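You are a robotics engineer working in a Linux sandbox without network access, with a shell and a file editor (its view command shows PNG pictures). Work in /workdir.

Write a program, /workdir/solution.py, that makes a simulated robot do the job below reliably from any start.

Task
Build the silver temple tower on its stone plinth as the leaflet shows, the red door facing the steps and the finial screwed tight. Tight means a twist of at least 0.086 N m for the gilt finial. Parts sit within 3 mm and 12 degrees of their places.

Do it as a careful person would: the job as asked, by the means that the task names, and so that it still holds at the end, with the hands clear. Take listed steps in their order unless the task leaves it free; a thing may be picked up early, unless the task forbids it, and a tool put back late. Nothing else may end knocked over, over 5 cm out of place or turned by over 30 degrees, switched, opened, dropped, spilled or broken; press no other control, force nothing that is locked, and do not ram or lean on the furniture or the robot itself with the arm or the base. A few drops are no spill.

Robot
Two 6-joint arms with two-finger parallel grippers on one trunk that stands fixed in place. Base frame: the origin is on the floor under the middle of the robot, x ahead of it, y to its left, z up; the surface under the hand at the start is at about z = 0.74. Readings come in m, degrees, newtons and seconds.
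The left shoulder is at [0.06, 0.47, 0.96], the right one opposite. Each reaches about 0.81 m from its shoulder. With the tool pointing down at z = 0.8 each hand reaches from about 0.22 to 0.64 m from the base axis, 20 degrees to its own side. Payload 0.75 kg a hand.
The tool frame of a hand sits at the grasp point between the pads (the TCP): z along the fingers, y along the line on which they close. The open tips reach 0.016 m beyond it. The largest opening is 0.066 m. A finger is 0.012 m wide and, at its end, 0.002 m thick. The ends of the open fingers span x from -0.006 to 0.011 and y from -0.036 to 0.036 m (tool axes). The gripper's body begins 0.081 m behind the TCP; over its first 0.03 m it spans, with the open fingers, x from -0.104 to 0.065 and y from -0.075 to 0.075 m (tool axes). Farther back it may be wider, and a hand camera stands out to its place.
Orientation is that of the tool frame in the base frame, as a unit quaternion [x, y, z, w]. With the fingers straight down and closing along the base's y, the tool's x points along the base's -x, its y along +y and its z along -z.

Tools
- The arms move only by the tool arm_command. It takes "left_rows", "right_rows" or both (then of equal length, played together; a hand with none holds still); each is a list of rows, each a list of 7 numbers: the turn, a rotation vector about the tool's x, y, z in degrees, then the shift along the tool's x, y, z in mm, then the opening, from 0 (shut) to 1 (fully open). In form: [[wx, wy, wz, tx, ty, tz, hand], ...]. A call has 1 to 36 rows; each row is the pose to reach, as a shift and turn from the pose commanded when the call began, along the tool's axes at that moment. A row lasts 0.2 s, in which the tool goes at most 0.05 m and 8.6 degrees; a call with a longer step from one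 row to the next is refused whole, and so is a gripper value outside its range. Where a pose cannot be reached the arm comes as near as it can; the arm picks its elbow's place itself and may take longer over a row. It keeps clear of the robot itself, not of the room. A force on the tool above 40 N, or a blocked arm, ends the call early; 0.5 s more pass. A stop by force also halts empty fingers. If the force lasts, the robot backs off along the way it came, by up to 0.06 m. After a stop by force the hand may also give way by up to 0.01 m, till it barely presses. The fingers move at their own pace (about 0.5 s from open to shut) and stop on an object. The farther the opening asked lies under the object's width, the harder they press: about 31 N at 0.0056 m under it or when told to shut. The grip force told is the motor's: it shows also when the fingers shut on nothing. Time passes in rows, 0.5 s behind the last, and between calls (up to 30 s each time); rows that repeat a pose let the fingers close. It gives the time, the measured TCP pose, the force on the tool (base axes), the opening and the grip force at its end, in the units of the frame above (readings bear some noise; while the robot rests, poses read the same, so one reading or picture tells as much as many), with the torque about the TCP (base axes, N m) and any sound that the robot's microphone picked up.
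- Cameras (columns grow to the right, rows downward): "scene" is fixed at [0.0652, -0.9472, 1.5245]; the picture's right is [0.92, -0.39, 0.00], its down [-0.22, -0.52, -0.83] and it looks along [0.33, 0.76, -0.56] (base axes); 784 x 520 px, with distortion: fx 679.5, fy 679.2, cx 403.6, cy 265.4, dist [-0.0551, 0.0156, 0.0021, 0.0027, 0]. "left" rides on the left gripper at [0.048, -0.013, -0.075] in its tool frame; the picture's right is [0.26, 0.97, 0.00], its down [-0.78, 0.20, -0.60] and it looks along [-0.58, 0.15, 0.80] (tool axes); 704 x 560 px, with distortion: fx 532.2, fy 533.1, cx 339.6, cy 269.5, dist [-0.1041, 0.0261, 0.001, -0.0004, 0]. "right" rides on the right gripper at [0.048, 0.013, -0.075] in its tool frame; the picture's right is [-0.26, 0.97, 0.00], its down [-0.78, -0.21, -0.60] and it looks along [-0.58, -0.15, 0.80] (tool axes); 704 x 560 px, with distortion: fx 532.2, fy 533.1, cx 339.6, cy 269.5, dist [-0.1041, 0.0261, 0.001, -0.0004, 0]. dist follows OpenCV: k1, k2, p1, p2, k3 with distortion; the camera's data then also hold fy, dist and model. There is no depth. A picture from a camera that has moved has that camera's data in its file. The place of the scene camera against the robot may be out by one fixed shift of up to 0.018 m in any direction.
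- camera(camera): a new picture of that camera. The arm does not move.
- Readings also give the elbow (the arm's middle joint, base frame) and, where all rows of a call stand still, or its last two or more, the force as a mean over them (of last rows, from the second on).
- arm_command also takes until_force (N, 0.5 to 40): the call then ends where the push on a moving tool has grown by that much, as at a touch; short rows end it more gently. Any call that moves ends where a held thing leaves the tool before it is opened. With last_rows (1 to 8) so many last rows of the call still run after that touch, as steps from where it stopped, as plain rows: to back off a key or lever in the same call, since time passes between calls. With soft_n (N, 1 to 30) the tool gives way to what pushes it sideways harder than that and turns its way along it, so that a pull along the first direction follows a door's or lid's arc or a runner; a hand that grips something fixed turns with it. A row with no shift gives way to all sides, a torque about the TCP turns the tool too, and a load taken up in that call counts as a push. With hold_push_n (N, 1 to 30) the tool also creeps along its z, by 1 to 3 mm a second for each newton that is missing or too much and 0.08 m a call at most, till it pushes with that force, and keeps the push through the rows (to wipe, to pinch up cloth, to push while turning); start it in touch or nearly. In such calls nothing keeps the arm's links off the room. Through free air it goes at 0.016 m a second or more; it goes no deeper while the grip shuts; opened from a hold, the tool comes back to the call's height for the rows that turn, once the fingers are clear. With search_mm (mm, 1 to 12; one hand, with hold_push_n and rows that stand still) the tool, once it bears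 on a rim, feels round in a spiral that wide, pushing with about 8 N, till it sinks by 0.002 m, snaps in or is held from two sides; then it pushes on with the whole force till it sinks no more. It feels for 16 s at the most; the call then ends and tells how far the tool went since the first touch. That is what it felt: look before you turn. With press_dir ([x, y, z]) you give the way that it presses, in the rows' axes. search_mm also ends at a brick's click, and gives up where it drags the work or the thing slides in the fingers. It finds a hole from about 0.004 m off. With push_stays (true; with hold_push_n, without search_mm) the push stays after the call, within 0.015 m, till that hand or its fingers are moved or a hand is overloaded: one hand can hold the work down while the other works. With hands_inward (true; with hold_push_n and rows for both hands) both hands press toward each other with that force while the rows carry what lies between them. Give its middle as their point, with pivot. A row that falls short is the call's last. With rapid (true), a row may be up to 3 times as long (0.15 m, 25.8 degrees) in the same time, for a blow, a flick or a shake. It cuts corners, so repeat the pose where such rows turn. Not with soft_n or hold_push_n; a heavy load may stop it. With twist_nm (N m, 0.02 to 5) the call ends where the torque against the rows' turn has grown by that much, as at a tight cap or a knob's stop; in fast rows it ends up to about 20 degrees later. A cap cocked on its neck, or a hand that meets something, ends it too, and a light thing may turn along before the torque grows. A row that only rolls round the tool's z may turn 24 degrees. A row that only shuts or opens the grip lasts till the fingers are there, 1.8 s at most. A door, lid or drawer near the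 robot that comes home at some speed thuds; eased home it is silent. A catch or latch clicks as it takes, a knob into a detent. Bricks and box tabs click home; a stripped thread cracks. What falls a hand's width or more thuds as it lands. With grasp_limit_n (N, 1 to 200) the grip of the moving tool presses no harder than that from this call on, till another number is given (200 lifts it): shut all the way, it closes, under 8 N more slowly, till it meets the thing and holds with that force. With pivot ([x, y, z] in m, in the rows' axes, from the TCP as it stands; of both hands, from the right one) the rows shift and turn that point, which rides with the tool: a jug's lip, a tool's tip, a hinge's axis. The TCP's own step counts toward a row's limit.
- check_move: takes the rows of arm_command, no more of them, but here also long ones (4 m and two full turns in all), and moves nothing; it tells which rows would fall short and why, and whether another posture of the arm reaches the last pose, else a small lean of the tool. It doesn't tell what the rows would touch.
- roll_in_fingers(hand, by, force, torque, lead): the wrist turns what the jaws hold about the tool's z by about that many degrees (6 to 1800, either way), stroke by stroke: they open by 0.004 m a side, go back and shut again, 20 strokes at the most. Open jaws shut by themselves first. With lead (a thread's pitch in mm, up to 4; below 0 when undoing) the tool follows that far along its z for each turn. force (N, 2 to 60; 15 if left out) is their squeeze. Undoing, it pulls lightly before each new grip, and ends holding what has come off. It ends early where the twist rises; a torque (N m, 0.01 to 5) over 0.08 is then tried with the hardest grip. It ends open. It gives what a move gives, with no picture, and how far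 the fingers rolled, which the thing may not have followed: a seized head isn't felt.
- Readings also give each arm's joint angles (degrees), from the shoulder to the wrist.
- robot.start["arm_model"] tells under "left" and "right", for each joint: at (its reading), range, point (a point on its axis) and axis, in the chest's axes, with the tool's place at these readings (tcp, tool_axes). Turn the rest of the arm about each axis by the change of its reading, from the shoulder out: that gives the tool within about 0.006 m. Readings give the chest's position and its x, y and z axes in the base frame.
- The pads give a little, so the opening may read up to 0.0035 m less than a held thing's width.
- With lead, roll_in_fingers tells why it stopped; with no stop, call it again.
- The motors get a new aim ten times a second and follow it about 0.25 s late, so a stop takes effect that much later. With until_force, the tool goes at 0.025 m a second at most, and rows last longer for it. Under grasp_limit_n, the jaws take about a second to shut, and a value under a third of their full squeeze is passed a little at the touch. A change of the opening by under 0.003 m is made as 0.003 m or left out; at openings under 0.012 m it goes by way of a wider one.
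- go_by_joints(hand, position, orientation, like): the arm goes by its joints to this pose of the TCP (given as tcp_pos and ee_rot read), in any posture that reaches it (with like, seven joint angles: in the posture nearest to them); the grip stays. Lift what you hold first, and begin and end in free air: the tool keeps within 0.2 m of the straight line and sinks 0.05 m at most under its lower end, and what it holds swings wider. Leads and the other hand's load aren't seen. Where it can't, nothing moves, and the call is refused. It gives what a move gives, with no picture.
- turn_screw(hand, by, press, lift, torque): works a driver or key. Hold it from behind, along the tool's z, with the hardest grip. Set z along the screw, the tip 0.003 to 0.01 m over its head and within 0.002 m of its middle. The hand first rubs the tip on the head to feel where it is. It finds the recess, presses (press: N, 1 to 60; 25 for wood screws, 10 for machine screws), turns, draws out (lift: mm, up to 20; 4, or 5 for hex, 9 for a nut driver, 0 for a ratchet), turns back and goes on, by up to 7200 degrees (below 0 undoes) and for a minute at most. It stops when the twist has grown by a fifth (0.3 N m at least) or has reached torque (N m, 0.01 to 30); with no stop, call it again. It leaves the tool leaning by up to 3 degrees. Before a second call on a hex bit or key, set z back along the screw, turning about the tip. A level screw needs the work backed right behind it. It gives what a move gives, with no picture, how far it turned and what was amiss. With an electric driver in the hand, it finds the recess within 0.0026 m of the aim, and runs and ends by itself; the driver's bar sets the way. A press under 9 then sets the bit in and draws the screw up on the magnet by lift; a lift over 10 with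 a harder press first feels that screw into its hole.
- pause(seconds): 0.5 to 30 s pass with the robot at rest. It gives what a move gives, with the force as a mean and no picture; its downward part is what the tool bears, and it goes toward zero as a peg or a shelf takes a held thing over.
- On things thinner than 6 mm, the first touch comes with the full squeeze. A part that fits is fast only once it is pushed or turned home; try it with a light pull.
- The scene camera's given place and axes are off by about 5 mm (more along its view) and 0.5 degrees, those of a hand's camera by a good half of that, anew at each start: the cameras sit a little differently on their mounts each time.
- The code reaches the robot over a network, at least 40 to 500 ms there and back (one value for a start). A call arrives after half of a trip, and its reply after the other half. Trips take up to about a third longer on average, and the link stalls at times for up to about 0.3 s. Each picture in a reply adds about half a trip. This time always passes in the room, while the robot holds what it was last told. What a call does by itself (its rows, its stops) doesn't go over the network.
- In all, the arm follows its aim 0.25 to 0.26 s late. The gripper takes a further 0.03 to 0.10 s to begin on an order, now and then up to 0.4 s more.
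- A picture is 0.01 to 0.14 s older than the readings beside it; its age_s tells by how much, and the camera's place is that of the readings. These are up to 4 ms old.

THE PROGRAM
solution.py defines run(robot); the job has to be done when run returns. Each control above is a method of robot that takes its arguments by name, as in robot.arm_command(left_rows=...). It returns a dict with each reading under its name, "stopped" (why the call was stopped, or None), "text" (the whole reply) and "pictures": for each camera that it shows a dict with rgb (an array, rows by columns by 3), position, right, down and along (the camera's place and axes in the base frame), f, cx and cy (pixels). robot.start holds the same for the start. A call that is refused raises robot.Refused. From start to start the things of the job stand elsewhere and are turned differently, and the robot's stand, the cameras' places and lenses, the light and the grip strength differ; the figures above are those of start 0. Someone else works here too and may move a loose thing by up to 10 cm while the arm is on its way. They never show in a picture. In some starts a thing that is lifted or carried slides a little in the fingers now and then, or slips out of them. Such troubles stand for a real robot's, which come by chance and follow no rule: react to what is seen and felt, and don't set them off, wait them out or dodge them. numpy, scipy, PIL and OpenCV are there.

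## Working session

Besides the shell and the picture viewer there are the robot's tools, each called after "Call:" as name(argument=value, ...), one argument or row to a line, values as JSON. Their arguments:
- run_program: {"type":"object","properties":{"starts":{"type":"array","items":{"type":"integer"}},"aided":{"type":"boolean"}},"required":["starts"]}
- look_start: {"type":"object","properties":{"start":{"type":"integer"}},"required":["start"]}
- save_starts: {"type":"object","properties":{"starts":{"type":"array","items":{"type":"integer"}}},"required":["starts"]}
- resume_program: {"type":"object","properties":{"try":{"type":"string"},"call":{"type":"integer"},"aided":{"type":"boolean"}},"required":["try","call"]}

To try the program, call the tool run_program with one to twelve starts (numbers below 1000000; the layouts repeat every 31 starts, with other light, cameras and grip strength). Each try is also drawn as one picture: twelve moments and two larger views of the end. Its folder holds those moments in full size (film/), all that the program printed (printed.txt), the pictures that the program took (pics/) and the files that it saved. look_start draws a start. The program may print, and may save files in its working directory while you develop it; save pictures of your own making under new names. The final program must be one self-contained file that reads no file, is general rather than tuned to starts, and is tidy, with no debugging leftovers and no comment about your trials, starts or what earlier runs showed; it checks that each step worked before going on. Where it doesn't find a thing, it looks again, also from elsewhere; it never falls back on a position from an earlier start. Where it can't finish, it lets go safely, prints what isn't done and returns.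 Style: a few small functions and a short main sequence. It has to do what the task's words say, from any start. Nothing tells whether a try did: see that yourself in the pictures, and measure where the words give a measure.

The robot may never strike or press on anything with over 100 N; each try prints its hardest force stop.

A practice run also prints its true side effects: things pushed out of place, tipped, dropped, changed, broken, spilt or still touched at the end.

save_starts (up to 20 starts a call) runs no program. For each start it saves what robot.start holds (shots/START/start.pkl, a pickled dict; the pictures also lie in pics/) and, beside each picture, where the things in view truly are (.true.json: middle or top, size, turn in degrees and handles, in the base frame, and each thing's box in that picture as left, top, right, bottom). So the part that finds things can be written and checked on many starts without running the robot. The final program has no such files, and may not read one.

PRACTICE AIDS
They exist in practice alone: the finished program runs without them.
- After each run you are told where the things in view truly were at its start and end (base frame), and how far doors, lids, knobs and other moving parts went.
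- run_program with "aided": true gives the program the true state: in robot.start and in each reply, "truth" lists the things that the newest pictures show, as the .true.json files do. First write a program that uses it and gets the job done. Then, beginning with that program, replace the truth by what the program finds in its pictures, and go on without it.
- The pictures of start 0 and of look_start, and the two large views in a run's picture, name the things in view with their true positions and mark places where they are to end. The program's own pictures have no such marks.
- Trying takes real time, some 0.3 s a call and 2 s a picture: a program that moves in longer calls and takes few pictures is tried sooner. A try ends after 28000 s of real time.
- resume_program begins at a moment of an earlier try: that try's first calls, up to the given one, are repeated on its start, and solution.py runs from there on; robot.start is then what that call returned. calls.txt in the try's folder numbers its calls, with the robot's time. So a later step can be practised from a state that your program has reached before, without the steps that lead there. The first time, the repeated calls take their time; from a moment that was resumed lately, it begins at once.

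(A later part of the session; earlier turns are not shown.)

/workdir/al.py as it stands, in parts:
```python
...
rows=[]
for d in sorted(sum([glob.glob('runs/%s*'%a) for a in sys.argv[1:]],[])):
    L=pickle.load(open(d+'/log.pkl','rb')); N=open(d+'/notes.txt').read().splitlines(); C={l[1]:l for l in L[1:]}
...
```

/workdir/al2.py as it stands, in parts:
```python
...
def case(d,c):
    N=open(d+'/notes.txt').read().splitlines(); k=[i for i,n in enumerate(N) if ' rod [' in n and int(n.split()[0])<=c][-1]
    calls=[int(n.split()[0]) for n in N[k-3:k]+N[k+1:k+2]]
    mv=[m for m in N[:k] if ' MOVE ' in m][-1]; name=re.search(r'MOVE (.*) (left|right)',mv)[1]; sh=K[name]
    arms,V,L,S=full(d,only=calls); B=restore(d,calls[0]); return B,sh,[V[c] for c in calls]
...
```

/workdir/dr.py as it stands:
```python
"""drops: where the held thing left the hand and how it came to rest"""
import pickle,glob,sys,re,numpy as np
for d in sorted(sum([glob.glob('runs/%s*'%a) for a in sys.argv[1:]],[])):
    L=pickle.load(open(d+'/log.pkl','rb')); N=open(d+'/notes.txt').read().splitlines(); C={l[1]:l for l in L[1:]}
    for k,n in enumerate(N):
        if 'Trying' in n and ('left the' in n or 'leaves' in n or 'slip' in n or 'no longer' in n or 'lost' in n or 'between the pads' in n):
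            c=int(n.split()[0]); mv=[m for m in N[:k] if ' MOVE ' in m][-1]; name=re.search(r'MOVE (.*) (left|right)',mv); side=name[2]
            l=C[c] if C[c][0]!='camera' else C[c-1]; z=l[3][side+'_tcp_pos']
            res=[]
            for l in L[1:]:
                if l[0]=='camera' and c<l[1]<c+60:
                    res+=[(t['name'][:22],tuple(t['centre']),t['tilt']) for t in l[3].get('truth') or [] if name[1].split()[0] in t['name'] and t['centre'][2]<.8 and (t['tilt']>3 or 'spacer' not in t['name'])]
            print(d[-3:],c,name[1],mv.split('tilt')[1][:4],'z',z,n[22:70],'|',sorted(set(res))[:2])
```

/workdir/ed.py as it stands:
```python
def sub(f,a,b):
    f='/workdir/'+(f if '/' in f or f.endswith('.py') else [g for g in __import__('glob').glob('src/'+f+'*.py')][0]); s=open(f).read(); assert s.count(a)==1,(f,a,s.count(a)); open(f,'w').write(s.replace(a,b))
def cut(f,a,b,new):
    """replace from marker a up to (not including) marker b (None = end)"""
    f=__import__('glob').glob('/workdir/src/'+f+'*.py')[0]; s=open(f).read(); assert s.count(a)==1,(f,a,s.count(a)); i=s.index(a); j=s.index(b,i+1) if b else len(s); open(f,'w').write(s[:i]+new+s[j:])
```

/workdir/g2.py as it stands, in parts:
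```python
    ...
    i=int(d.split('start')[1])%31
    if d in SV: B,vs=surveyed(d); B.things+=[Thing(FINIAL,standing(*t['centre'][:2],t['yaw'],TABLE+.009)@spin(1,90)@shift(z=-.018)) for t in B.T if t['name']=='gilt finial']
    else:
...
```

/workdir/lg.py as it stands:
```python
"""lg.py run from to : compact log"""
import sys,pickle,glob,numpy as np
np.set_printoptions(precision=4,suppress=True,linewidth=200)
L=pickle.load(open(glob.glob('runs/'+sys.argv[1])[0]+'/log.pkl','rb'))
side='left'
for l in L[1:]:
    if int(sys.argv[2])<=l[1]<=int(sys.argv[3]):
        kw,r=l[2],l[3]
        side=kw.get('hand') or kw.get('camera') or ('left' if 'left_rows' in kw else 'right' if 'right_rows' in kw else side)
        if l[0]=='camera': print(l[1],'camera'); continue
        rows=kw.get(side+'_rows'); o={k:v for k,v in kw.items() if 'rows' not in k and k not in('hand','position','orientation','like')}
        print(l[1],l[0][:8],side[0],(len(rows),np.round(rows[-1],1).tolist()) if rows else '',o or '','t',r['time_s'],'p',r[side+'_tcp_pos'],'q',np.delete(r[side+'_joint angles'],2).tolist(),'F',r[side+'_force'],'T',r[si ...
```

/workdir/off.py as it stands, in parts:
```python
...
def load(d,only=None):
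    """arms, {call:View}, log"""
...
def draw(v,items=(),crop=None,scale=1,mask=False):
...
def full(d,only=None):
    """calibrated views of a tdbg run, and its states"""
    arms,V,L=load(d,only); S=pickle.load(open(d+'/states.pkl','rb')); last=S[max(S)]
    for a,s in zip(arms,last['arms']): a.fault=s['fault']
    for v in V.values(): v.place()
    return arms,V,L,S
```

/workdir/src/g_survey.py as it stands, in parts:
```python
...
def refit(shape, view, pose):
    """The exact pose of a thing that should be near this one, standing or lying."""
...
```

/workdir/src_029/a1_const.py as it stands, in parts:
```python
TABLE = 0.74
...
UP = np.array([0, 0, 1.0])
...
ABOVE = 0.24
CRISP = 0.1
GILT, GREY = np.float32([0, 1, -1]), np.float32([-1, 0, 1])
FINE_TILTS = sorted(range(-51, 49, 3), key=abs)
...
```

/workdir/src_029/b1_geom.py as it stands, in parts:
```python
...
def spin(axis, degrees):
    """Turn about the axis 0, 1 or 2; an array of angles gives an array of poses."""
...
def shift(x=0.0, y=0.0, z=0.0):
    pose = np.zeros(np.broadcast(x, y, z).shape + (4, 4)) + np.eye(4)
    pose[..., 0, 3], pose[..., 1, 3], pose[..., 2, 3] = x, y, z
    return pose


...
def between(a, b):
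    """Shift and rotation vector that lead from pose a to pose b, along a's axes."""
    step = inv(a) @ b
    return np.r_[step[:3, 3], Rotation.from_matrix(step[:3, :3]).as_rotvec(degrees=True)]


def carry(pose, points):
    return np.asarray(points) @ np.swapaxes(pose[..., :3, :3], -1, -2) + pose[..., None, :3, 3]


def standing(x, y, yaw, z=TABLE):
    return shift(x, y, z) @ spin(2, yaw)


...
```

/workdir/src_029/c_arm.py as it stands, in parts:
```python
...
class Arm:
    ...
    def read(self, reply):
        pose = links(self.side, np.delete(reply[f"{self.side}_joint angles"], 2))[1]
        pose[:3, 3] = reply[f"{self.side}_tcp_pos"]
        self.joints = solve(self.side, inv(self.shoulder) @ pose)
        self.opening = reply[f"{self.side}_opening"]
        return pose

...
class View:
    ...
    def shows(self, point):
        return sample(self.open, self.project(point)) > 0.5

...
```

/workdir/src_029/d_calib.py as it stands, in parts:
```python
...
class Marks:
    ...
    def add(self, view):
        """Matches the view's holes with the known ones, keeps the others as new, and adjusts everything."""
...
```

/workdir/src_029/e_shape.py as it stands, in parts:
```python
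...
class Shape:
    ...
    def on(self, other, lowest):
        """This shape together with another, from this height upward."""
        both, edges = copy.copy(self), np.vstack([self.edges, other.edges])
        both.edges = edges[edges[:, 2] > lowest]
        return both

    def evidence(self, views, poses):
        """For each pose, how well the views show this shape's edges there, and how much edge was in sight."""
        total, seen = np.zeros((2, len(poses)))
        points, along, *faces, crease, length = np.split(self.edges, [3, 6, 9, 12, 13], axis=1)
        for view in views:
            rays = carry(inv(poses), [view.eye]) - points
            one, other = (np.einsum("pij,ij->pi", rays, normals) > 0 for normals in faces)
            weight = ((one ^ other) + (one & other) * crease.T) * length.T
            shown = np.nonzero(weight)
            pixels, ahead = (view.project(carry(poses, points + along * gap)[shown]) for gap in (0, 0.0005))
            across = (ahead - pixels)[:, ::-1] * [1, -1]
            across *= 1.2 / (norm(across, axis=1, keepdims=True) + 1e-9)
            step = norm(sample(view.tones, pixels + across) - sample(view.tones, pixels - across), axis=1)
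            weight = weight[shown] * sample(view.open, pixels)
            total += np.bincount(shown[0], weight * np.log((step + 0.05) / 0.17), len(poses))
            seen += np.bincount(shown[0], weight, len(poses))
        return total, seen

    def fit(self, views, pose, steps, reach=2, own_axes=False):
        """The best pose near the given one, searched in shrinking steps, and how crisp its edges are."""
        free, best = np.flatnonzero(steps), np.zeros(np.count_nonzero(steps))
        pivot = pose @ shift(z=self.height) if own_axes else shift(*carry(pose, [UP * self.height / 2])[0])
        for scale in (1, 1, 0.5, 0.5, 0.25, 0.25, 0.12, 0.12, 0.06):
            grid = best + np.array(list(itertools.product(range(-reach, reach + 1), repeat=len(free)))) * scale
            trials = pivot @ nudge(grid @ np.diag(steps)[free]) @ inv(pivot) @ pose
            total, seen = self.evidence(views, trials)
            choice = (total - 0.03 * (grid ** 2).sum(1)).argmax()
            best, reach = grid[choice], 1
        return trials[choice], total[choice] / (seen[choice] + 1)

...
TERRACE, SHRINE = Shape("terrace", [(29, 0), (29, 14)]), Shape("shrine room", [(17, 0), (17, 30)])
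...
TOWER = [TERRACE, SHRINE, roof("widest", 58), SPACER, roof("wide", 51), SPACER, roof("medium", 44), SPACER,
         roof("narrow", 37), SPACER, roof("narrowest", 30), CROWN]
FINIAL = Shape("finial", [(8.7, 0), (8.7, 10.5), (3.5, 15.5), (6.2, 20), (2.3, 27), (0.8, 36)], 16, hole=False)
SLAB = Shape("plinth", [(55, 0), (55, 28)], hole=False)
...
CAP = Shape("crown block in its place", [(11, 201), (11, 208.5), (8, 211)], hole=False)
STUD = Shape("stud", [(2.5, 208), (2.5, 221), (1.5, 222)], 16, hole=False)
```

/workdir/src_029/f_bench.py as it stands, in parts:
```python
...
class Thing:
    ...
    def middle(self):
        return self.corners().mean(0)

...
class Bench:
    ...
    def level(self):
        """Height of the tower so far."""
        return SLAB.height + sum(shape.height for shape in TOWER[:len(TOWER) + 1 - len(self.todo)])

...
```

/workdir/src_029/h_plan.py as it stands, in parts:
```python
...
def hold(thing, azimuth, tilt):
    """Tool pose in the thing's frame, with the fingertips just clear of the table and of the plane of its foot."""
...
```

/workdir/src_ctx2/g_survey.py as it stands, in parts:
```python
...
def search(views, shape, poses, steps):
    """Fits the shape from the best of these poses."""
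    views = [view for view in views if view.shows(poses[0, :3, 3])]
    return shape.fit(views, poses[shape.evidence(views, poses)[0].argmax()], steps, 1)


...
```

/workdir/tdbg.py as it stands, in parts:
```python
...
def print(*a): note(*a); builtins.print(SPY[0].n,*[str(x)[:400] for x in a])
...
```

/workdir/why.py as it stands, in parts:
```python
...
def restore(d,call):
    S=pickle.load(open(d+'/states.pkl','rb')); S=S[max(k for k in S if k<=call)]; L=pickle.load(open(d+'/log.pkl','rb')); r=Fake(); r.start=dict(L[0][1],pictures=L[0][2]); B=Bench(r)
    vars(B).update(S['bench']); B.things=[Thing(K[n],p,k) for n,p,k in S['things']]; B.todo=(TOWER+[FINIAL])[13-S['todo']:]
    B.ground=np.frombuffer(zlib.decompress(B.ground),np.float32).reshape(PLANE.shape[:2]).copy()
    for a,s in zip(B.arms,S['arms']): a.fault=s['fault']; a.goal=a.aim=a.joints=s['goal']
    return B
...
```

```bash
cd /workdir && python3 dr.py 029 | cut -c1-250; python3 why.py 029_start220 775 finial 0 18 -18 36 -36; python3 lg.py 029_start211 934 957 | cut -c1-220; awk '$1>=900 && $1<960' runs/029_start211/notes.txt | cut -c1-150
```

```text
211 321 wide roof  33  z [0.29, -0.1398, 0.8097] stopped in row 5 (left hand): the held thing lef | [('wide silver roof', (0.3, -0.143, 0.748), 0)]
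212 503 medium roof  37  z [0.3839, 0.2136, 0.7571] the medium roof is not between the pads, which a | [('medium silver roof', (0.442, 0.231, 0.748), 0)]
213 237 widest roof  40  z [0.3445, 0.146, 0.8082] stopped in row 8 (right hand): the held thing le | [('widest silver roof', (0.358, 0.153, 0.748), 0)]
213 306 widest roof  40  z [0.4041, -0.1787, 0.9924] stopped in row 8 (right hand): the held thing le | [('widest silver roof', (0.321, -0.193, 0.759), 172)]
214 197 widest roof  40  z [0.5278, 0.0428, 0.7539] the widest roof is not between the pads, which a | [('widest silver roof', (0.586, -0.049, 0.748), 0)]
216 380 wide roof  37  z [0.3896, -0.1709, 0.7987] stopped in row 5 (right hand): the held thing le | [('wide silver roof', (0.391, -0.184, 0.748), 0)]
217 205 spacer  15  z [0.2628, -0.0119, 0.7617] the spacer is not between the pads, which are 0  | []
219 138 shrine room  37  z [0.3586, 0.1596, 0.8298] stopped in row 8 (left hand): the held thing lef | [('silver shrine room', (0.338, 0.173, 0.755), 0)]
222 76 terrace  40  z [0.5973, -0.0217, 0.7548] the terrace is not between the pads, which are 0 | [('silver terrace', (0.524, -0.005, 0.747), 0)]
222 382 wide roof  37  z [0.4511, -0.0225, 0.9573] stopped in row 10 (right hand): the held thing l | [('wide silver roof', (0.51, -0.084, 0.748), 0)]
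finial [ 0.435 -0.224  0.749] -119
r -118 Fg     Fg     BgFg   BgFg   BgFg   BgFg   BgSgFg BgSgFg BgSgFg q2=70  q2=85  
r -100 Fg     Fg     BgFg   BgFg   BgFg   BgFg   BgSgFg BgSgFg BgSgFg BgSgFg q2=75  
r -136 q4=162 Fg     q5=6   BgFg   BgFg   BgFg   BgSgFg BgSgFg BgSgFg q2=75  q2=85  
r  -82 Fg     Fg     BgFg   BgFg   BgFg   BgFg   BgSgFg BgSgFg BgSgFg BgSgFg BgSgFg 
r -154 q6=177 Fg     q5=5   BgFg   BgFg   BgFg   BgSgFg BgSgFg BgSgFg q2=74  q2=85  
r   61 q2=85  BgSgFg BgSgFg BgSgFg BgSgFg BgFg   BgFg   Fg     Fg     Fg     BgFg   
r   79 q2=73  BgSgFg BgSgFg BgSgFg BgSgFg BgFg   BgFg   Fg     Fg     Fg     BgFg   
r   43 q2=84  q2=72  q6=177 q6=176 q6=176 q6=174 BgFg   Fg     q5=6   Fg     q4=162 
r   97 BgSgFg BgSgFg BgSgFg BgSgFg BgSgFg BgFg   BgFg   Fg     Fg     Fg     BgFg   
r   25 q2=84  q2=72  BgSgFg BgSgFg BgSgFg BgFg   BgFg   BgFg   q5=5   Fg     q4=-160
934 arm_comm l (3, [-0.0, -0.0, 0.0, -0.0, 0.0, 0.0, 0.5])  t 2069.4 p [0.4456, 0.1133, 0.9663] q [43.9, 34.5, 57.0, -3.0, 86.7, 59.3] F [2.4, -3.2, 7.6] T [0.4, 0.32, 0.04] op 0.032 0.0    
935 arm_comm l (6, [0.4, -0.2, -0.8, -5.7, 0.3, -49.4, 0.5])  t 2071.5 p [0.4476, 0.1138, 1.0092] q [43.7, 35.7, 46.7, -3.0, 96.0, 59.1] F [-22.4, 21.0, -11.5] T [-0.27, -0.4, 0.02] op 0.032 0.0    
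936 arm_comm l (3, [0.0, 0.0, 0.0, 0.0, -0.0, -0.0, 1.0])  t 2073.3 p [0.4478, 0.1137, 1.0094] q [43.7, 35.8, 46.6, -3.0, 96.0, 59.1] F [-18.6, 16.6, -7.7] T [-0.07, -0.17, -0.01] op 0.0661 0.1    
937 arm_comm l (15, [17.3, 48.3, -43.6, -85.5, 19.7, -3.2, 1.0])  t 2077.3 p [0.5233, 0.1557, 1.0178] q [19.2, 50.7, 29.9, 48.0, 103.5, 90.8] F [-25.7, 7.5, -5.0] T [-0.03, -0.26, 0.27] op 0.0661 0.1    
938 camera
939 arm_comm l (20, [-44.0, -36.3, 98.6, 42.4, 47.8, 65.8, 1.0])  t 2079.9 p [0.5138, 0.1454, 1.0046] q [22.1, 50.2, 30.6, 41.9, 103.3, 79.2] F [-33.0, 13.1, -8.3] T [0.01, -0.28, 0.2] op 0.0661 0.0  stopped in row 5 (le
940 go_by_jo l   t 2081.1 p [0.5141, 0.1457, 1.0039] q [22.1, 50.3, 30.5, 41.8, 103.3, 79.3] F [25.8, -9.7, 7.0] T [0.08, 0.35, -0.27] op 0.0661 0.0    
941 arm_comm l (20, [-6.5, -13.3, 30.1, 30.2, 8.9, 12.9, 1.0])  t 2082.5 p [0.5141, 0.1454, 1.0076] q [22.1, 49.7, 30.8, 41.9, 103.0, 79.1] F [-25.5, 9.8, -8.7] T [0.0, -0.28, 0.18] op 0.0661 0.1  stopped in row 3 (left 
942 go_by_jo l   t 2083.6 p [0.5144, 0.1459, 1.0074] q [22.1, 49.8, 30.6, 41.7, 103.1, 79.1] F [25.0, -9.8, 6.5] T [0.07, 0.31, -0.26] op 0.0661 0.0    
943 arm_comm l (20, [-0.6, -3.0, 6.3, 13.0, 2.5, -3.5, 1.0])  t 2087.0 p [0.5122, 0.1472, 1.0166] q [22.1, 49.0, 30.2, 41.8, 103.8, 79.7] F [-25.6, 10.7, -8.4] T [-0.14, -0.35, 0.3] op 0.0661 0.2  stopped in row 13 (left
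944 go_by_jo l   t 2088.2 p [0.5123, 0.1476, 1.0154] q [22.1, 49.2, 30.1, 41.6, 103.9, 79.9] F [-19.1, 7.1, -9.1] T [-0.22, -0.29, 0.24] op 0.0661 0.1    
945 arm_comm l (20, [-1.7, 1.0, -1.6, -15.4, 1.0, 18.1, 1.0])  t 2093.1 p [0.5138, 0.1463, 1.0046] q [22.1, 50.0, 30.8, 41.9, 103.3, 79.3] F [-13.8, 3.8, -1.6] T [-0.08, -0.42, 0.3] op 0.0661 0.0    
946 arm_comm l (20, [-3.4, -8.4, 18.1, 16.7, 4.1, 11.9, 1.0])  t 2094.7 p [0.5125, 0.1467, 1.0287] q [22.1, 47.7, 30.3, 41.9, 103.2, 79.5] F [-9.3, 2.6, -0.4] T [-0.05, -0.23, 0.23] op 0.0661 0.0  stopped in row 3 (left 
947 go_by_jo l   t 2095.8 p [0.5127, 0.1472, 1.0278] q [22.1, 47.7, 30.4, 41.7, 103.2, 79.7] F [-20.3, 7.6, -9.9] T [-0.23, -0.31, 0.25] op 0.0661 0.2    
948 arm_comm l (20, [-0.4, 0.2, 0.4, 3.7, 1.5, -0.5, 1.0])  t 2097.7 p [0.5103, 0.1479, 1.0504] q [22.1, 45.8, 29.5, 41.7, 103.5, 79.0] F [19.2, -7.1, 7.8] T [0.3, 0.19, -0.22] op 0.0661 0.1  stopped in row 5 (left hand)
949 go_by_jo l   t 2098.8 p [0.5104, 0.1483, 1.0499] q [22.1, 45.8, 29.6, 41.5, 103.4, 79.0] F [0.0, 1.0, -1.5] T [-0.13, 0.02, 0.01] op 0.0661 0.0    
950 arm_comm l (3, [0.0, 0.0, 0.0, 0.0, 0.0, -0.0, 1.0])  t 2100.5 p [0.5104, 0.1483, 1.0502] q [22.1, 45.7, 29.6, 41.5, 103.4, 79.0] F [0.0, 1.1, -1.4] T [-0.09, 0.0, 0.01] op 0.0661 0.2    
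951 arm_comm l (3, [0.0, 0.0, 0.0, 0.0, 0.0, -0.0, 1.0])  t 2102.0 p [0.5104, 0.1483, 1.0504] q [22.1, 45.7, 29.6, 41.5, 103.4, 79.0] F [0.0, -0.7, -0.8] T [-0.15, 0.02, -0.03] op 0.0661 0.1    
952 go_by_jo r   t 2103.1 p [0.307, -0.4484, 1.1321] q [4.9, -35.4, 111.0, 0.1, 80.0, 0.1] F [-6.3, -2.4, -9.6] T [0.07, -0.2, 0.06] op 0.0659 0.1    
953 arm_comm r (3, [-0.0, 0.0, 0.0, 0.0, 0.0, 0.0, 1.0])  t 2104.6 p [0.3072, -0.4483, 1.1324] q [4.9, -35.4, 110.9, 0.1, 80.0, 0.1] F [-5.5, -1.4, -8.0] T [0.04, -0.21, 0.05] op 0.0659 0.0    
954 arm_comm r (3, [-0.0, 0.0, 0.0, 0.0, 0.0, 0.0, 1.0])  t 2106.1 p [0.3072, -0.4485, 1.1328] q [4.9, -35.4, 110.8, 0.1, 80.0, 0.1] F [-5.4, -2.9, -6.8] T [0.03, -0.16, 0.01] op 0.0659 0.1    
955 arm_comm l (16, [33.9, -24.7, -66.0, 31.9, 91.1, -71.5, 1.0])  t 2107.8 p [0.5095, 0.1495, 1.0424] q [22.7, 43.1, 35.0, 38.3, 100.5, 85.6] F [-19.9, 7.3, -5.4] T [0.06, -0.12, 0.2] op 0.0661 0.0  stopped in row 4 (le
956 go_by_jo l   t 2108.9 p [0.5096, 0.15, 1.0442] q [22.7, 43.1, 34.4, 38.2, 100.8, 85.8] F [13.0, -3.6, 3.8] T [0.07, 0.37, -0.28] op 0.0661 0.1    
957 arm_comm l (20, [2.9, -6.4, -14.7, 0.6, 8.8, -4.2, 1.0])  t 2113.8 p [0.5028, 0.1584, 1.0597] q [24.1, 35.3, 43.2, 31.3, 95.4, 99.1] F [6.4, -1.9, 8.3] T [0.13, 0.36, -0.28] op 0.0661 0.0    
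 908 MOVE finial left tilt 0 0 [0.495 0.23  0.758] -> [0.444 0.118 0.951]
 910 refit finial [-0.3 -0.3  0.   0.   0.   0. ] 0.55
 913 at grasp [ 0.1  0.6 -0.1 -0.2 -0.1 -0.2]
 916 held [ 0.2  0.1  0.   0.  -0.6  0. ] 0.79
 919 held [-0.1 -0.   0.   0.   0.1 -0. ] 0.82
 921 held [ 0. -0. -0.  0.  0.  0.] 0.8
 921 rod [-0.004  0.025] [ 0.013 -0.022] [ 0.3 -0.9] 0.83
 923 held [-0. -0.  0. -0.  0.  0.] 0.88
 932 sink 0.214 [ 0.3 -0.6  1.   0.4  0.4  0.1]
 933 held [0.  0.1 0.  0.  0.  0. ] 0.93
 938 refit plinth [ 0.3  1.2  0.   0.   0.  -0.1] 0.33
 938 sits finial [ 0.7 -0.6  3.5  0.   0.  -0. ] 0.77
 939   [call 939 arm_command stopped: stopped in row 5 (left hand): the force on the tool passed its limit at 40 N (the readings are from after the st
 941   [call 941 arm_command stopped: stopped in row 3 (left hand): the force on the tool passed its limit at 40 N (the readings are from after the st
 943   [call 943 arm_command stopped: stopped in row 13 (left hand): the force on the tool passed its limit at 40 N (the readings are from after the s
 946   [call 946 arm_command stopped: stopped in row 3 (left hand): the force on the tool passed its limit at 40 N (the readings are from after the st
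 948   [call 948 arm_command stopped: stopped in row 5 (left hand): the force on the tool passed its limit at 40 N (the readings are from after the st
 948 Trying again, as stopped in row 5 (left hand): the force on the tool passed its limit at 40 N (the readings are from after the stop); the command
 955   [call 955 arm_command stopped: stopped in row 4 (left hand): the force on the tool passed its limit at 40 N (the readings are from after the st
```

```bash
cd /workdir && cat > al4.py <<'EOF'
"""finial alignment error under variants"""
from al2 import *
out=[]
for d in sorted(sum([glob.glob('runs/%s*'%a) for a in sys.argv[1:]],[])):
    N=open(d+'/notes.txt').read().splitlines()
    for k,n in enumerate(N):
        if ' rod [' not in n or 'finial' not in [m for m in N[:k] if ' MOVE ' in m][-1]: continue
        B,sh,vs=case(d,int(n.split()[0])); arm=vs[0].arm; v=vs[3]; T={t['name']:t for t in v.truth}
        if 'gilt finial' not in T or T['gilt finial']['tilt']>20: continue
        g=[m for m in N[:k] if ' at grasp' in m][-1]; miss=np.array(g[g.index('[')+1:g.index(']')].split(),float)[:3]/1e3
        rod=np.mean([t['centre'] for t in v.truth if .86<t['centre'][2]<.96 and 'silver' in t['name']],0); true=np.array(T['gilt finial']['centre'])-[*rod[:2],TABLE+.222]
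        end=STUD.on(CAP,.205); a,_=end.fit(vs[1:3],B.plinth,[.001,.001,0,0,0,0],5); b,_=end.fit(vs[1:3],a,[.0005,.0005,.001,0,0,0],3)
        nominal=inv(hold(Thing(FINIAL,standing(0,0,0)),0,0)); row=[]
        for start,zs,ps in((nominal,0,2),(shift(*-miss*[1,0,1])@nominal,0,2),(shift(*-miss*[1,0,1])@nominal,.0012,2),(shift(*-miss*[1,0,1])@nominal,.0012,.5)):
            h=start
            for w in vs:
                tool=arm.tool(w.joints); p,q=FINIAL.fit([w],tool@h,[.0012,.0003,zs,0,ps,0],own_axes=True); h=inv(tool)@p
            for r in(a,b):
                e=(carry(p,[UP*.018])[0]-carry(r,[UP*.222])[0]-true)*1e3; row.append(tool[:3,:3].T@e)
        out.append(row); print(d[-3:],n.split()[0],'tilt',T['gilt finial']['tilt'],'rodz %.1f'%((b-a)[2,3]*1e3),' '.join('%5.1f%5.1f%5.1f |'%tuple(e) for e in row[:2]+row[3::2]),flush=True)
o=np.array(out); print('mean',o.mean(0).round(2).tolist()); print('std',o.std(0).round(2).tolist())
EOF
export OMP_NUM_THREADS=1; (python3 al4.py 027 > v/o1.txt 2>&1 & python3 al4.py 029 > v/o2.txt 2>&1; wait); cat v/o1.txt v/o2.txt
```

```text
168 868 tilt 1 rodz 0.0  -1.7 -0.1  1.9 |  -1.7 -0.1  1.9 |  -0.4 -0.1  1.2 |   0.5 -0.4 -0.6 |   0.4 -0.4 -0.4 |
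169 1352 tilt 1 rodz -0.2   0.6  0.2 -0.1 |   0.7  0.2 -0.3 |   0.3  0.3  0.2 |  -0.5  0.5  1.8 |  -0.6  0.6  2.0 |
170 639 tilt 7 rodz -1.2   1.3 -0.7 -2.4 |   1.6 -0.9 -3.7 |   1.4 -0.8 -3.4 |  -0.2 -0.4 -0.4 |  -0.2 -0.4 -0.4 |
171 818 tilt 0 rodz 0.1  -0.1  0.0  0.2 |  -0.1  0.1  0.3 |   0.3 -0.0 -0.4 |  -0.8  0.3  1.7 |  -0.7  0.3  1.4 |
172 849 tilt 1 rodz 0.1   0.1  0.2  1.2 |   0.1  0.2  1.3 |   0.5  0.4  0.3 |   0.1  0.2  1.2 |   0.2  0.3  1.1 |
173 1046 tilt 2 rodz 0.4   1.1 -0.4 -1.8 |   1.0 -0.4 -1.4 |   0.3 -0.7  0.0 |  -1.1 -1.0  2.8 |  -1.1 -1.0  2.7 |
174 1090 tilt 1 rodz 0.4  -1.3  0.3  1.8 |  -1.5  0.3  2.3 |  -0.6  0.5  0.4 |  -0.6  0.5  0.5 |  -0.7  0.5  0.5 |
174 1183 tilt 0 rodz 0.1  -0.0  0.3 -0.6 |  -0.0  0.3 -0.5 |  -0.4  0.1  0.1 |  -0.6  0.1  0.4 |  -0.7  0.0  0.6 |
175 838 tilt 0 rodz -1.3  -0.3  0.4  1.5 |   0.1  0.2  0.2 |   0.1  0.2  0.2 |  -0.2  0.2  0.8 |  -0.3  0.2  0.9 |
176 1002 tilt 1 rodz -0.2   0.5 -0.7  0.1 |   0.5 -0.7 -0.2 |   1.2 -0.5 -1.3 |   0.1 -0.8  0.6 |   0.0 -0.8  0.7 |
177 725 tilt 0 rodz 0.0   0.3 -0.3  0.6 |   0.3 -0.3  0.6 |   0.1 -0.3  0.9 |   0.2 -0.3  0.8 |   0.1 -0.3  0.9 |
178 686 tilt 2 rodz -0.2   0.0  0.9  0.4 |   0.1  0.9  0.2 |   0.4  1.1 -0.5 |   0.9  1.2 -1.5 |  -0.4  0.8  0.8 |
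mean [[0.04, 0.01, 0.23], [0.09, -0.02, 0.05], [0.22, 0.04, -0.02], [0.27, 0.01, -0.2], [-0.24, 0.05, 0.86], [-0.19, 0.02, 0.68], [-0.38, 0.01, 1.09], [-0.33, -0.02, 0.9]]
std [[0.83, 0.45, 1.28], [0.88, 0.46, 1.49], [0.53, 0.5, 0.95], [0.57, 0.51, 1.14], [0.54, 0.61, 1.07], [0.56, 0.61, 1.12], [0.42, 0.54, 0.82], [0.43, 0.54, 0.85]]
211 921 tilt 1 rodz 0.3   0.7  0.0 -0.2 |   0.6  0.0  0.0 |   0.6  0.0  0.1 |  -0.7  0.4  2.5 |  -0.7  0.4  2.5 |
212 961 tilt 0 rodz -0.3  -1.0 -0.5  0.1 |  -0.9 -0.5 -0.2 |   0.0 -0.6 -1.1 |  -1.3 -0.3  1.5 |   0.2 -0.8 -1.6 |
213 1707 tilt 1 rodz -1.4  -0.8  0.1  1.0 |  -0.4  0.0 -0.5 |   0.1  0.1 -0.8 |  -0.6 -0.0  0.0 |  -0.8 -0.1  0.2 |
215 693 tilt 1 rodz -0.2   0.1  0.3  1.1 |   0.2  0.3  0.9 |   1.0  0.1 -0.2 |   0.3  0.3  0.8 |   0.6  0.2  0.3 |
216 961 tilt 1 rodz 0.2   2.1 -0.3 -2.1 |   2.0 -0.3 -1.9 |   2.3 -0.4 -2.4 |  -0.1  0.4  1.3 |  -0.3  0.5  1.7 |
217 690 tilt 0 rodz 0.1   0.5 -1.2  0.2 |   0.5 -1.2  0.3 |   0.4 -1.2  0.4 |  -0.3 -1.0  1.8 |  -0.4 -1.0  1.9 |
218 667 tilt 1 rodz -0.5   0.6 -0.3 -0.2 |   0.8 -0.3 -0.7 |   0.8 -0.3 -0.6 |   0.0 -0.1  0.8 |   0.3 -0.1  0.3 |
219 696 tilt 1 rodz -1.0  -0.2  0.6  0.8 |   0.1  0.6 -0.2 |   0.5  0.4 -0.9 |  -0.2  0.6  0.4 |   0.4  0.4 -0.8 |
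220 705 tilt 1 rodz -0.4   0.9  1.1 -1.1 |   1.0  1.0 -1.5 |   0.2  0.6 -0.1 |  -1.3  0.1  3.0 |  -0.4  0.5  1.4 |
220 1089 tilt 1 rodz -0.1  -0.6  0.7  0.8 |  -0.6  0.7  0.7 |  -0.2  0.8  0.1 |  -0.3  0.8  0.2 |  -1.1  0.4  1.9 |
221 637 tilt 1 rodz -0.1   0.1 -0.5 -0.5 |   0.1 -0.5 -0.6 |   0.0 -0.5 -0.4 |  -0.2 -0.6  0.1 |  -0.1 -0.6 -0.1 |
222 826 tilt 1 rodz -0.4   0.1 -0.4  1.1 |   0.2 -0.5  0.7 |   0.5 -0.5  0.2 |   0.3 -0.5  0.6 |   0.2 -0.5  0.7 |
mean [[0.21, -0.03, 0.08], [0.31, -0.04, -0.24], [0.41, -0.12, -0.14], [0.51, -0.13, -0.47], [-0.47, 0.02, 1.41], [-0.37, 0.01, 1.09], [-0.28, -0.04, 1.02], [-0.18, -0.05, 0.7]]
std [[0.81, 0.61, 0.94], [0.74, 0.6, 0.81], [0.7, 0.56, 0.84], [0.63, 0.55, 0.73], [0.53, 0.51, 0.83], [0.51, 0.52, 0.93], [0.5, 0.51, 1.0], [0.51, 0.51, 1.18]]
```

```bash
cd /workdir && cat > s1.py <<'EOF'
from why import *
d='runs/029_start214'; arms,V,L,S=full(d,only=[686,717]); B=restore(d,680); v=V[717]
print(v.arm.side,V[686].arm.side,v.eye,[ (t['name'],t['centre']) for t in v.truth if 'narrowest' in t['name']],B.plinth[:3,3])
p=refit(SLAB,v,B.plinth); lv=B.level(); print(p[:3,3],lv)
sh=B.todo[0]; q,Q=sh.fit([v],p@shift(z=lv),[.001,.001,0,0,0,2],5); print((between(p@shift(z=lv),q)*[1e3,1e3,1e3,1,1,1]).round(1),Q)
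cv2.imwrite('v/a.png',np.hstack([draw(v,[(SLAB,pp),(sh,pp@shift(z=lv)),(STUD,pp)],(p[:3,3]+UP*.13,700),1.8) for pp in (B.plinth,p)]))
EOF
python3 s1.py
```

```text
right right [ 0.3363 -0.036   1.1046] [('narrowest silver roof', [0.381, 0.072, 0.932])] [0.3856 0.0728 0.74  ]
    refit plinth [ 0.6 -0.  -0.   0.   0.   0.2] 0.46
[0.385 0.073 0.74 ] 0.18400000000000002
[-0.2  0.6  0.   0.   0.  -0.4] 0.8837940301987071
```

```bash
cd /workdir && cat > e_1.py <<'EOF'
from ed import *
sub('e','def evidence(self, views, poses):','def evidence(self, views, poses, blur=1.2):')
sub('e','across *= 1.2 /','across *= blur /')
sub('e','''        for scale in (1, 1, 0.5, 0.5, 0.25, 0.25, 0.12, 0.12, 0.06):''','''        for scale, blur in zip((1, 1, 0.5, 0.5, 0.25, 0.25, 0.12, 0.12, 0.06), BLURS):''')
sub('e','total, seen = self.evidence(views, trials)','total, seen = self.evidence(views, trials, blur)')
sub('a1','CRISP = 0.1','CRISP = 0.1\nBLURS = [1.2] * 9')
EOF
python3 e_1.py; cat > s2.py <<'EOF'
"""capture benchmark of fit"""
from why import *
import re
rng=np.random.default_rng(0); sol.note=lambda *a:0
VAR=[[1.2]*9,[2.4,2.4,1.6,1.6]+[1.2]*5,[3.5,2.4,1.8,1.4]+[1.2]*5,[2,2]+[1.2]*7]
bad={}
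for d in sys.argv[1:]:
    N=open(d+'/notes.txt').read().splitlines(); items=[(int(n.split()[0]),re.search(r'refit (.*?) \[',n)[1]) for n in N if ' refit ' in n and float(n.split()[-1])>.15]
    items=items[::2]; arms,V,L,S=full(d,only=[c for c,_ in items])
    for c,name in items:
        B=restore(d,c-1); v=V[c]
        if name=='plinth': sh,p=SLAB,B.plinth
        else:
            th=[t for t in B.things if t.shape.name==name and v.shows(t.middle())]
            if not th: continue
            t=min(th,key=lambda t:norm(t.middle()-v.eye)); sh,p=t.shape,t.pose
        turn = 0 if sh.round and p[2, 2] > 0.7 else 3 if sh.round else 2
        starts=[shift(*rng.uniform(-.003,.003,2))@shift(*p[:3,3])@spin(2,rng.uniform(-1,1)*turn)@shift(*-p[:3,3])@p for _ in range(5)]
        R=[]
        for b in VAR:
            sol.BLURS=b; R.append([sh.fit([v],s,[.002,.002,0,0,0,turn],3) for s in starts])
        best=max(sum(R,[]),key=lambda r:r[1])
        if best[1]<.15: continue
        k='plinth' if sh is SLAB else 'finial' if sh.round else 'part'
        bad.setdefault(k,[]).append([sum(norm((r[0]-best[0])[:3,3])>.0012 for r in rr) for rr in R])
for k,v in bad.items(): print(k,len(v)*5,np.sum(v,0))
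EOF
export OMP_NUM_THREADS=1; (python3 s2.py runs/029_start21[1-6] > v/o1.txt 2>&1 & python3 s2.py runs/029_start21[7-9] runs/029_start22* > v/o2.txt 2>&1; wait); cat v/o1.txt v/o2.txt
```

```text
part 310 [6 0 0 0]
plinth 230 [15 18 23 13]
finial 25 [0 1 2 0]
plinth 210 [27 23 19 24]
part 275 [4 0 0 0]
finial 50 [0 0 0 0]
```

```bash
cd /workdir && cat > py.py <<'EOF'
"""plinth pose drift once the terrace is on, and yaw of the terrace/shrine against it"""
import pickle,glob,sys,re,numpy as np
for d in sorted(sum([glob.glob('runs/%s*'%a) for a in sys.argv[1:]],[])):
    L=pickle.load(open(d+'/log.pkl','rb')); P=[]; on=False; last={}
    for l in L[1:]:
        if l[0]=='camera':
            T={t['name']:t for t in l[3].get('truth') or []}
            on|= 'silver terrace' in T and .77<T['silver terrace']['centre'][2]<.78
            if on and 'stone plinth' in T: p=T['stone plinth']; P.append(p['centre'][:2]+[p['yaw']])
            if P:
                for t in l[3].get('truth') or []:
                    if np.hypot(t['centre'][0]-P[-1][0],t['centre'][1]-P[-1][1])<.015 and 'plinth' not in t['name'] and 'finial' not in t['name']: last[round(t['centre'][2]*200)]=((t['yaw']-P[-1][2]+45)%90-45)
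    P=np.array(P); P[:,2]=np.unwrap(P[:,2],period=360); print(d[-3:],((P.max(0)-P.min(0))*[1e3,1e3,1]).round(0),[round(v) for k,v in sorted(last.items()) if k<190])
EOF
python3 py.py 027 029; python3 cr2.py 029; python3 st.py 029 | tail -11 | cut -c1-220
```

```text
168 [1. 0. 0.] [-2, 0, -1, 0, -1, 0, -1, -1, -2, 0, -3, -4]
169 [2. 3. 1.] [0, 0, -1, 0, -1, 0, -1, 0, -2, -1, -4, -5]
170 [0. 0. 1.] [-1, 0, 0, 0, 0, 0, 0, 0, -1, -2, -3, -8]
171 [0. 0. 1.] [0, -1, 0, -1, -1, 0, -1, -1, -1, -2, -2, -11]
172 [6. 3. 6.] [0, 0, 0, 1, 1, 0, -1, 0, -2, -3, -4, -5]
173 [2. 7. 4.] [1, 0, 2, 0, 0, 0, 0, 0, -2, -2, -3, -4]
174 [3. 3. 4.] [-1, 0, -1, 0, -1, 0, -1, 0, -2, -2, -3, -5]
175 [3. 2. 3.] [0, 0, 0, 0, 0, 0, 0, 0, -1, -3, -3, -4]
176 [1. 1. 0.] [-1, -1, -1, 0, -1, 0, -1, -1, -1, 0, 0, -1]
177 [2. 0. 0.] [1, 0, 0, 0, 0, 0, 0, 0, -1, -4, -6, -13]
178 [1. 2. 1.] [0, 0, 0, 1, 0, 0, 0, 0, -2, -2, -3, -4]
179 [10. 15.  2.] [-1]
211 [1. 0. 0.] [0, 0, 0, 0, -1, 1, -1, 0, -2, -3, -4, -4]
212 [2. 2. 1.] [-1, 0, 0, 0, 0, 0, 0, 0, -1, 0, -2, -1]
213 [3. 2. 1.] [0, 0, 0, 0, 0, 0, 0, 0, -1, -2, -3, -2]
214 [0. 1. 0.] [0, -1, -1, -1, -1, 0, 0, 0, -1, -1, -1]
215 [2. 1. 1.] [0, 0, 0, 0, 0, 0, -1, 1, -2, -1, -3, -4]
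216 [3. 2. 5.] [-1, 0, -1, 0, -1, 0, -1, 0, -3, -4, -5, -6]
217 [3. 4. 2.] [-1, 0, -1, 0, -1, 0, -1, 0, -2, 0, -4, -5]
218 [0. 0. 0.] [-1, 0, -1, 0, -1, 0, -1, 0, -3, 0, -6, -6]
219 [1. 1. 1.] [0, 0, 0, 0, -1, -1, -1, 0, -1, -1, -3, -4]
220 [7. 1. 4.] [-1, -1, -1, 0, -1, 0, -1, 0, -2, -3, -4, -6]
221 [2. 3. 1.] [-1, 0, -1, 0, -1, 0, 0, 0, -2, 0, -3, -4]
222 [0. 0. 1.] [0, 0, 0, 1, 0, 1, 0, 1, 0, 1, -1, -2]
211 2292:0 2304:0 2294:0 2312:0 2296:0 2302:0 2317:-4
212 2311:0 23:0 2329:1 2297:1 2329:2 229:2 231:-1
213 2295:-5 2299:3 23:2 2294:2 2307:2 2307:2 2305:-2
214 
215 2295:0 2306:0 2297:0 2319:0 2297:0 2293:0 2313:-4
216 2305:0 2301:0 2291:0 2305:0 2291:0 2298:0 2297:-6
217 2304:1 2301:1 2293:1 2286:1 2287:0 2294:0 2302:-5
218 23:2 2291:2 2294:2 23:2 2307:2 2284:0 2296:-6
219 2306:0 2293:0 2299:0 2309:0 2299:0 2296:0 2293:-4
220 2294:-2 23:-2 2294:-2 2306:-1 2301:-1 2299:-1 2307:-6
221 2285:0 2285:0 2297:0 2308:0 2321:0 2288:0 2305:-4
222 2303:0 2293:0 2293:2 2294:1 2292:2 2301:2 2304:-2
refit 178 med 1.31 -0.93@211:586 -0.84@216:239 -0.47@214:771 -0.47@214:826 0.47@213:362 0.79@214:673 0.83@220:569 0.90@213:425 0.91@220:202
refit plinth 179 med 0.5 0.25@216:68 0.25@221:656 0.29@217:712 0.29@218:46 0.30@221:305 0.31@216:904 0.32@215:181 0.33@211:938 0.33@212:705
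held 753 med 1.0 0.30@222:381 0.32@212:406 0.33@222:446 0.48@214:495 0.50@218:271 0.51@222:770 0.55@220:575 0.55@222:140 0.56@212:461
rod 150 med 0.96 0.62@221:232 0.62@221:363 0.63@216:826 0.68@214:79 0.70@211:115 0.70@222:451 0.71@214:291 0.72@220:298 0.74@212:571
sits 131 med 0.87 0.13@214:717 0.33@216:904 0.34@222:368 0.49@214:524 0.50@213:786 0.51@218:251 0.52@222:795 0.54@218:367 0.55@216:811
refit shrine 53 med 1.28 0.42@222:221 0.92@215:134 1.02@214:117 1.03@218:111 1.05@220:133 1.08@220:131 1.10@215:131 1.11@212:225 1.12@217:109
sits shrine 12 med 0.07 0.01@218:164 0.05@213:209 0.05@221:175 0.05@222:277 0.06@212:282 0.06@215:181 0.07@211:202 0.09@214:186 0.09@220:198
refit finial 33 med 0.74 0.40@213:1693 0.47@220:1077 0.55@211:910 0.57@219:678 0.58@215:679 0.58@217:677 0.62@218:653 0.64@216:948 0.65@212:948
held fin 60 med 0.81 0.32@220:717 0.52@217:688 0.53@217:690 0.59@212:961 0.60@220:705 0.64@212:959 0.64@216:961 0.65@220:1101 0.67@212:967
rod fin 12 med 0.76 0.67@212:961 0.67@213:1707 0.71@220:705 0.72@218:667 0.75@215:693 0.76@216:961 0.76@219:696 0.81@220:1089 0.83@211:921
sits finial 13 med 0.94 -0.22@220:722 0.77@211:938 0.88@215:710 0.89@211:1002 0.89@217:712 0.90@220:1106 0.94@219:714 0.97@216:977 1.03@222:839
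```

```bash
cd /workdir && sed -e 's/>.0012 for r/>.003 for r/; s/    items=items\[::2\];/    items=[i for i in items if i[1]=="plinth"];/' -e 's/^VAR=.*/VAR=[[1.2]*9,[2.4,2.4,1.6,1.6]+[1.2]*5,[2,2]+[1.2]*7,[1.7,1.7]+[1.2]*7]/' s2.py > s3.py; export OMP_NUM_THREADS=1; (python3 s3.py runs/029_start21[1-6] > v/o1.txt 2>&1 & python3 s3.py runs/029_start21[7-9] runs/029_start22* > v/o2.txt 2>&1; wait); cat v/o1.txt v/o2.txt
```

```text
plinth 410 [7 2 1 2]
plinth 425 [18  7  9 11]
```

```bash
cd /workdir && cat > e_1.py <<'EOF'
from ed import *
sub('e','''        for scale, blur in zip((1, 1, 0.5, 0.5, 0.25, 0.25, 0.12, 0.12, 0.06), BLURS):''','''        for scale in (1, 1, 0.5, 0.5, 0.25, 0.25, 0.12, 0.12, 0.06):''')
sub('e','total, seen = self.evidence(views, trials, blur)','total, seen = self.evidence(views, trials, max(2 * scale, 1.2))')
sub('a1','\nBLURS = [1.2] * 9','')
EOF
python3 e_1.py; cat > s4.py <<'EOF'
"""sits: true and false scores"""
from why import *
import re
sol.note=lambda *a:0; R={}
ALL=TOWER+[FINIAL]
for d in sys.argv[1:]:
    N=open(d+'/notes.txt').read().splitlines(); items=[int(n.split()[0]) for n,m in zip(N,N[1:]+['']) if ' sits ' in n and 'Trying' not in m and 'found' not in m]
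    arms,V,L,S=full(d,only=items)
    for c in items:
        B=restore(d,c-1); v=V[c]; k=13-len(B.todo); B.plinth=refit(SLAB,v,B.plinth)
        for true,kk in((1,k),(0,k+1)):
            if kk>12 or ALL[kk] is SHRINE: continue
            B.todo=ALL[kk:]; sh=ALL[kk]; row=[]
            for st,r in((.0006,1),(.001,1),(.001,2)):
                row.append(sh.fit([v],B.plinth@shift(z=B.level()),[st,st,.0015,0,0,0] if sh is FINIAL else [st,st,.0005,0,0,2],r)[1])
            R.setdefault(true,[]).append((row,sh.name,d[-3:],c))
for t,v in R.items():
    for j in range(3):
        v.sort(key=lambda x:x[0][j]*(1 if t else -1)); print(t,j,len(v),' '.join('%.2f:%s@%s:%d'%(x[0][j],x[1][:9],x[2],x[3]) for x in v[:6]))
EOF
export OMP_NUM_THREADS=1; (python3 s4.py runs/029_* > v/o1.txt 2>&1 & python3 s4.py runs/027_* > v/o2.txt 2>&1; wait); cat v/o1.txt v/o2.txt
```

```text
1 0 141 -0.07:crown blo@220:638 0.34:spacer@222:368 0.49:medium ro@214:524 0.50:medium ro@213:786 0.51:spacer@218:251 0.54:crown blo@222:795
1 1 141 0.27:crown blo@220:638 0.34:spacer@222:368 0.49:medium ro@214:524 0.50:spacer@218:251 0.50:medium ro@213:786 0.54:crown blo@222:795
1 2 141 0.27:crown blo@220:638 0.34:spacer@222:368 0.49:medium ro@214:524 0.50:spacer@218:251 0.50:medium ro@213:786 0.54:crown blo@222:795
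0 0 130 0.27:spacer@220:401 0.25:crown blo@211:805 0.25:spacer@217:443 0.23:crown blo@215:603 0.23:crown blo@217:590 0.22:crown blo@212:801
0 1 130 0.46:spacer@214:613 0.43:spacer@213:936 0.27:spacer@220:401 0.26:spacer@217:443 0.25:crown blo@211:805 0.24:spacer@211:242
0 2 130 0.69:spacer@214:613 0.42:spacer@213:936 0.40:spacer@211:699 0.37:spacer@214:414 0.35:spacer@220:517 0.35:crown blo@213:1585
1 0 129 0.06:crown blo@173:981 0.36:spacer@173:392 0.38:spacer@175:456 0.39:wide roof@177:328 0.40:spacer@177:284 0.45:medium ro@177:411
1 1 129 0.06:crown blo@173:981 0.33:spacer@175:456 0.35:spacer@173:392 0.39:wide roof@177:328 0.40:spacer@177:284 0.46:medium ro@177:411
1 2 129 0.33:spacer@175:456 0.33:crown blo@173:981 0.35:spacer@173:392 0.39:wide roof@177:328 0.40:spacer@177:284 0.46:medium ro@177:411
0 0 117 0.37:crown blo@175:733 0.27:spacer@176:652 0.27:spacer@169:1171 0.15:spacer@169:930 0.14:spacer@174:556 0.13:spacer@178:367
0 1 117 0.37:crown blo@175:733 0.27:spacer@176:652 0.27:spacer@169:1171 0.22:crown blo@172:756 0.22:crown blo@171:745 0.17:spacer@178:512
0 2 117 0.37:crown blo@175:733 0.34:crown blo@173:871 0.28:spacer@176:754 0.27:spacer@176:652 0.27:spacer@169:1171 0.26:spacer@174:708
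```

```bash
cd /workdir && cat > s5.py <<'EOF'
"""sits on surveys: true and false scores"""
from why import *
sol.note=lambda *a:0; ALL=TOWER+[FINIAL]
for d in sys.argv[1:]:
    L=pickle.load(open(d+'/log.pkl','rb')); N=open(d+'/notes.txt').read().splitlines(); seen=set()
    for e in [int(n.split()[0]) for n in N if ' found ' in n][1:]:
        B=restore(d,e); k=13-len(B.todo)
        if k<3 or k in seen: continue
        seen.add(k); cams=[l[1] for l in L[1:] if l[0]=='camera' and l[1]<=e][-18:]; arms,V,_,_=full(d,only=cams); vs=list(V.values()); out=[]
        for kk in (k-1,k):
            if kk>12: continue
            B.todo=ALL[kk:]; sh=ALL[kk]
            out.append('%s %s'%(sh.name,[round(float(sh.fit(vs,B.plinth@shift(z=B.level()),[st,st,.0015,0,0,0] if sh is FINIAL else [st,st,.0005,0,0,2],1)[1]),2) for st in(.0006,.001)]))
        print(d[-3:],e,'true',out[0],'false',out[1:],flush=True)
EOF
export OMP_NUM_THREADS=1; (python3 s5.py runs/029_* > v/o1.txt 2>&1 & python3 s5.py runs/027_* > v/o2.txt 2>&1; wait); cat v/o1.txt v/o2.txt
```

```text
211 371 true spacer [0.88, 0.88] false ['wide roof [-0.44, -0.38]']
211 636 true spacer [0.92, 0.92] false ['narrow roof [-0.33, -0.33]']
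211 1002 true finial [0.94, 0.94] false []
212 553 true spacer [0.93, 0.93] false ['medium roof [-0.5, -0.5]']
212 875 true narrowest roof [0.88, 0.87] false ['crown block [0.2, 0.2]']
213 1138 true spacer [1.08, 1.08] false ['narrowest roof [-0.08, -0.08]']
214 769 true spacer [0.01, 0.01] false ['narrowest roof [0.89, 0.89]']
216 432 true spacer [0.98, 0.98] false ['wide roof [-0.37, -0.35]']
216 718 true spacer [0.97, 0.97] false ['narrow roof [-0.36, -0.29]']
217 256 true widest roof [1.01, 1.01] false ['spacer [-0.06, -0.06]']
220 775 true crown block [0.82, 0.82] false ['finial [-0.17, 0.02]']
222 434 true spacer [0.81, 0.81] false ['wide roof [-0.49, -0.49]']
168 428 true wide roof [0.69, 0.69] false ['spacer [-0.08, -0.08]']
168 636 true spacer [0.87, 0.87] false ['narrow roof [-0.21, -0.21]']
169 563 true wide roof [0.78, 0.78] false ['spacer [-0.05, -0.04]']
169 875 true spacer [0.87, 0.87] false ['medium roof [-0.36, -0.36]']
169 1098 true spacer [0.81, 0.81] false ['narrow roof [-0.32, -0.32]']
170 601 true crown block [0.65, 0.65] false ['finial [-0.24, -0.16]']
172 490 true wide roof [0.67, 0.67] false ['spacer [-0.25, -0.25]']
173 354 true widest roof [0.72, 0.72] false ['spacer [-0.26, -0.26]']
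173 467 true spacer [0.78, 0.78] false ['wide roof [-0.45, -0.45]']
173 617 true spacer [0.8, 0.8] false ['medium roof [-0.49, -0.46]']
173 934 true narrowest roof [0.87, 0.87] false ['crown block [0.11, 0.11]']
174 666 true spacer [1.0, 1.0] false ['narrow roof [-0.37, -0.36]']
174 892 true crown block [0.78, 0.78] false ['finial [-0.14, -0.1]']
176 866 true spacer [1.08, 1.08] false ['narrowest roof [-0.07, -0.03]']
177 595 true spacer [0.76, 0.76] false ['narrowest roof [-0.22, -0.22]']
178 434 true medium roof [0.67, 0.67] false ['spacer [-0.07, -0.07]']
```

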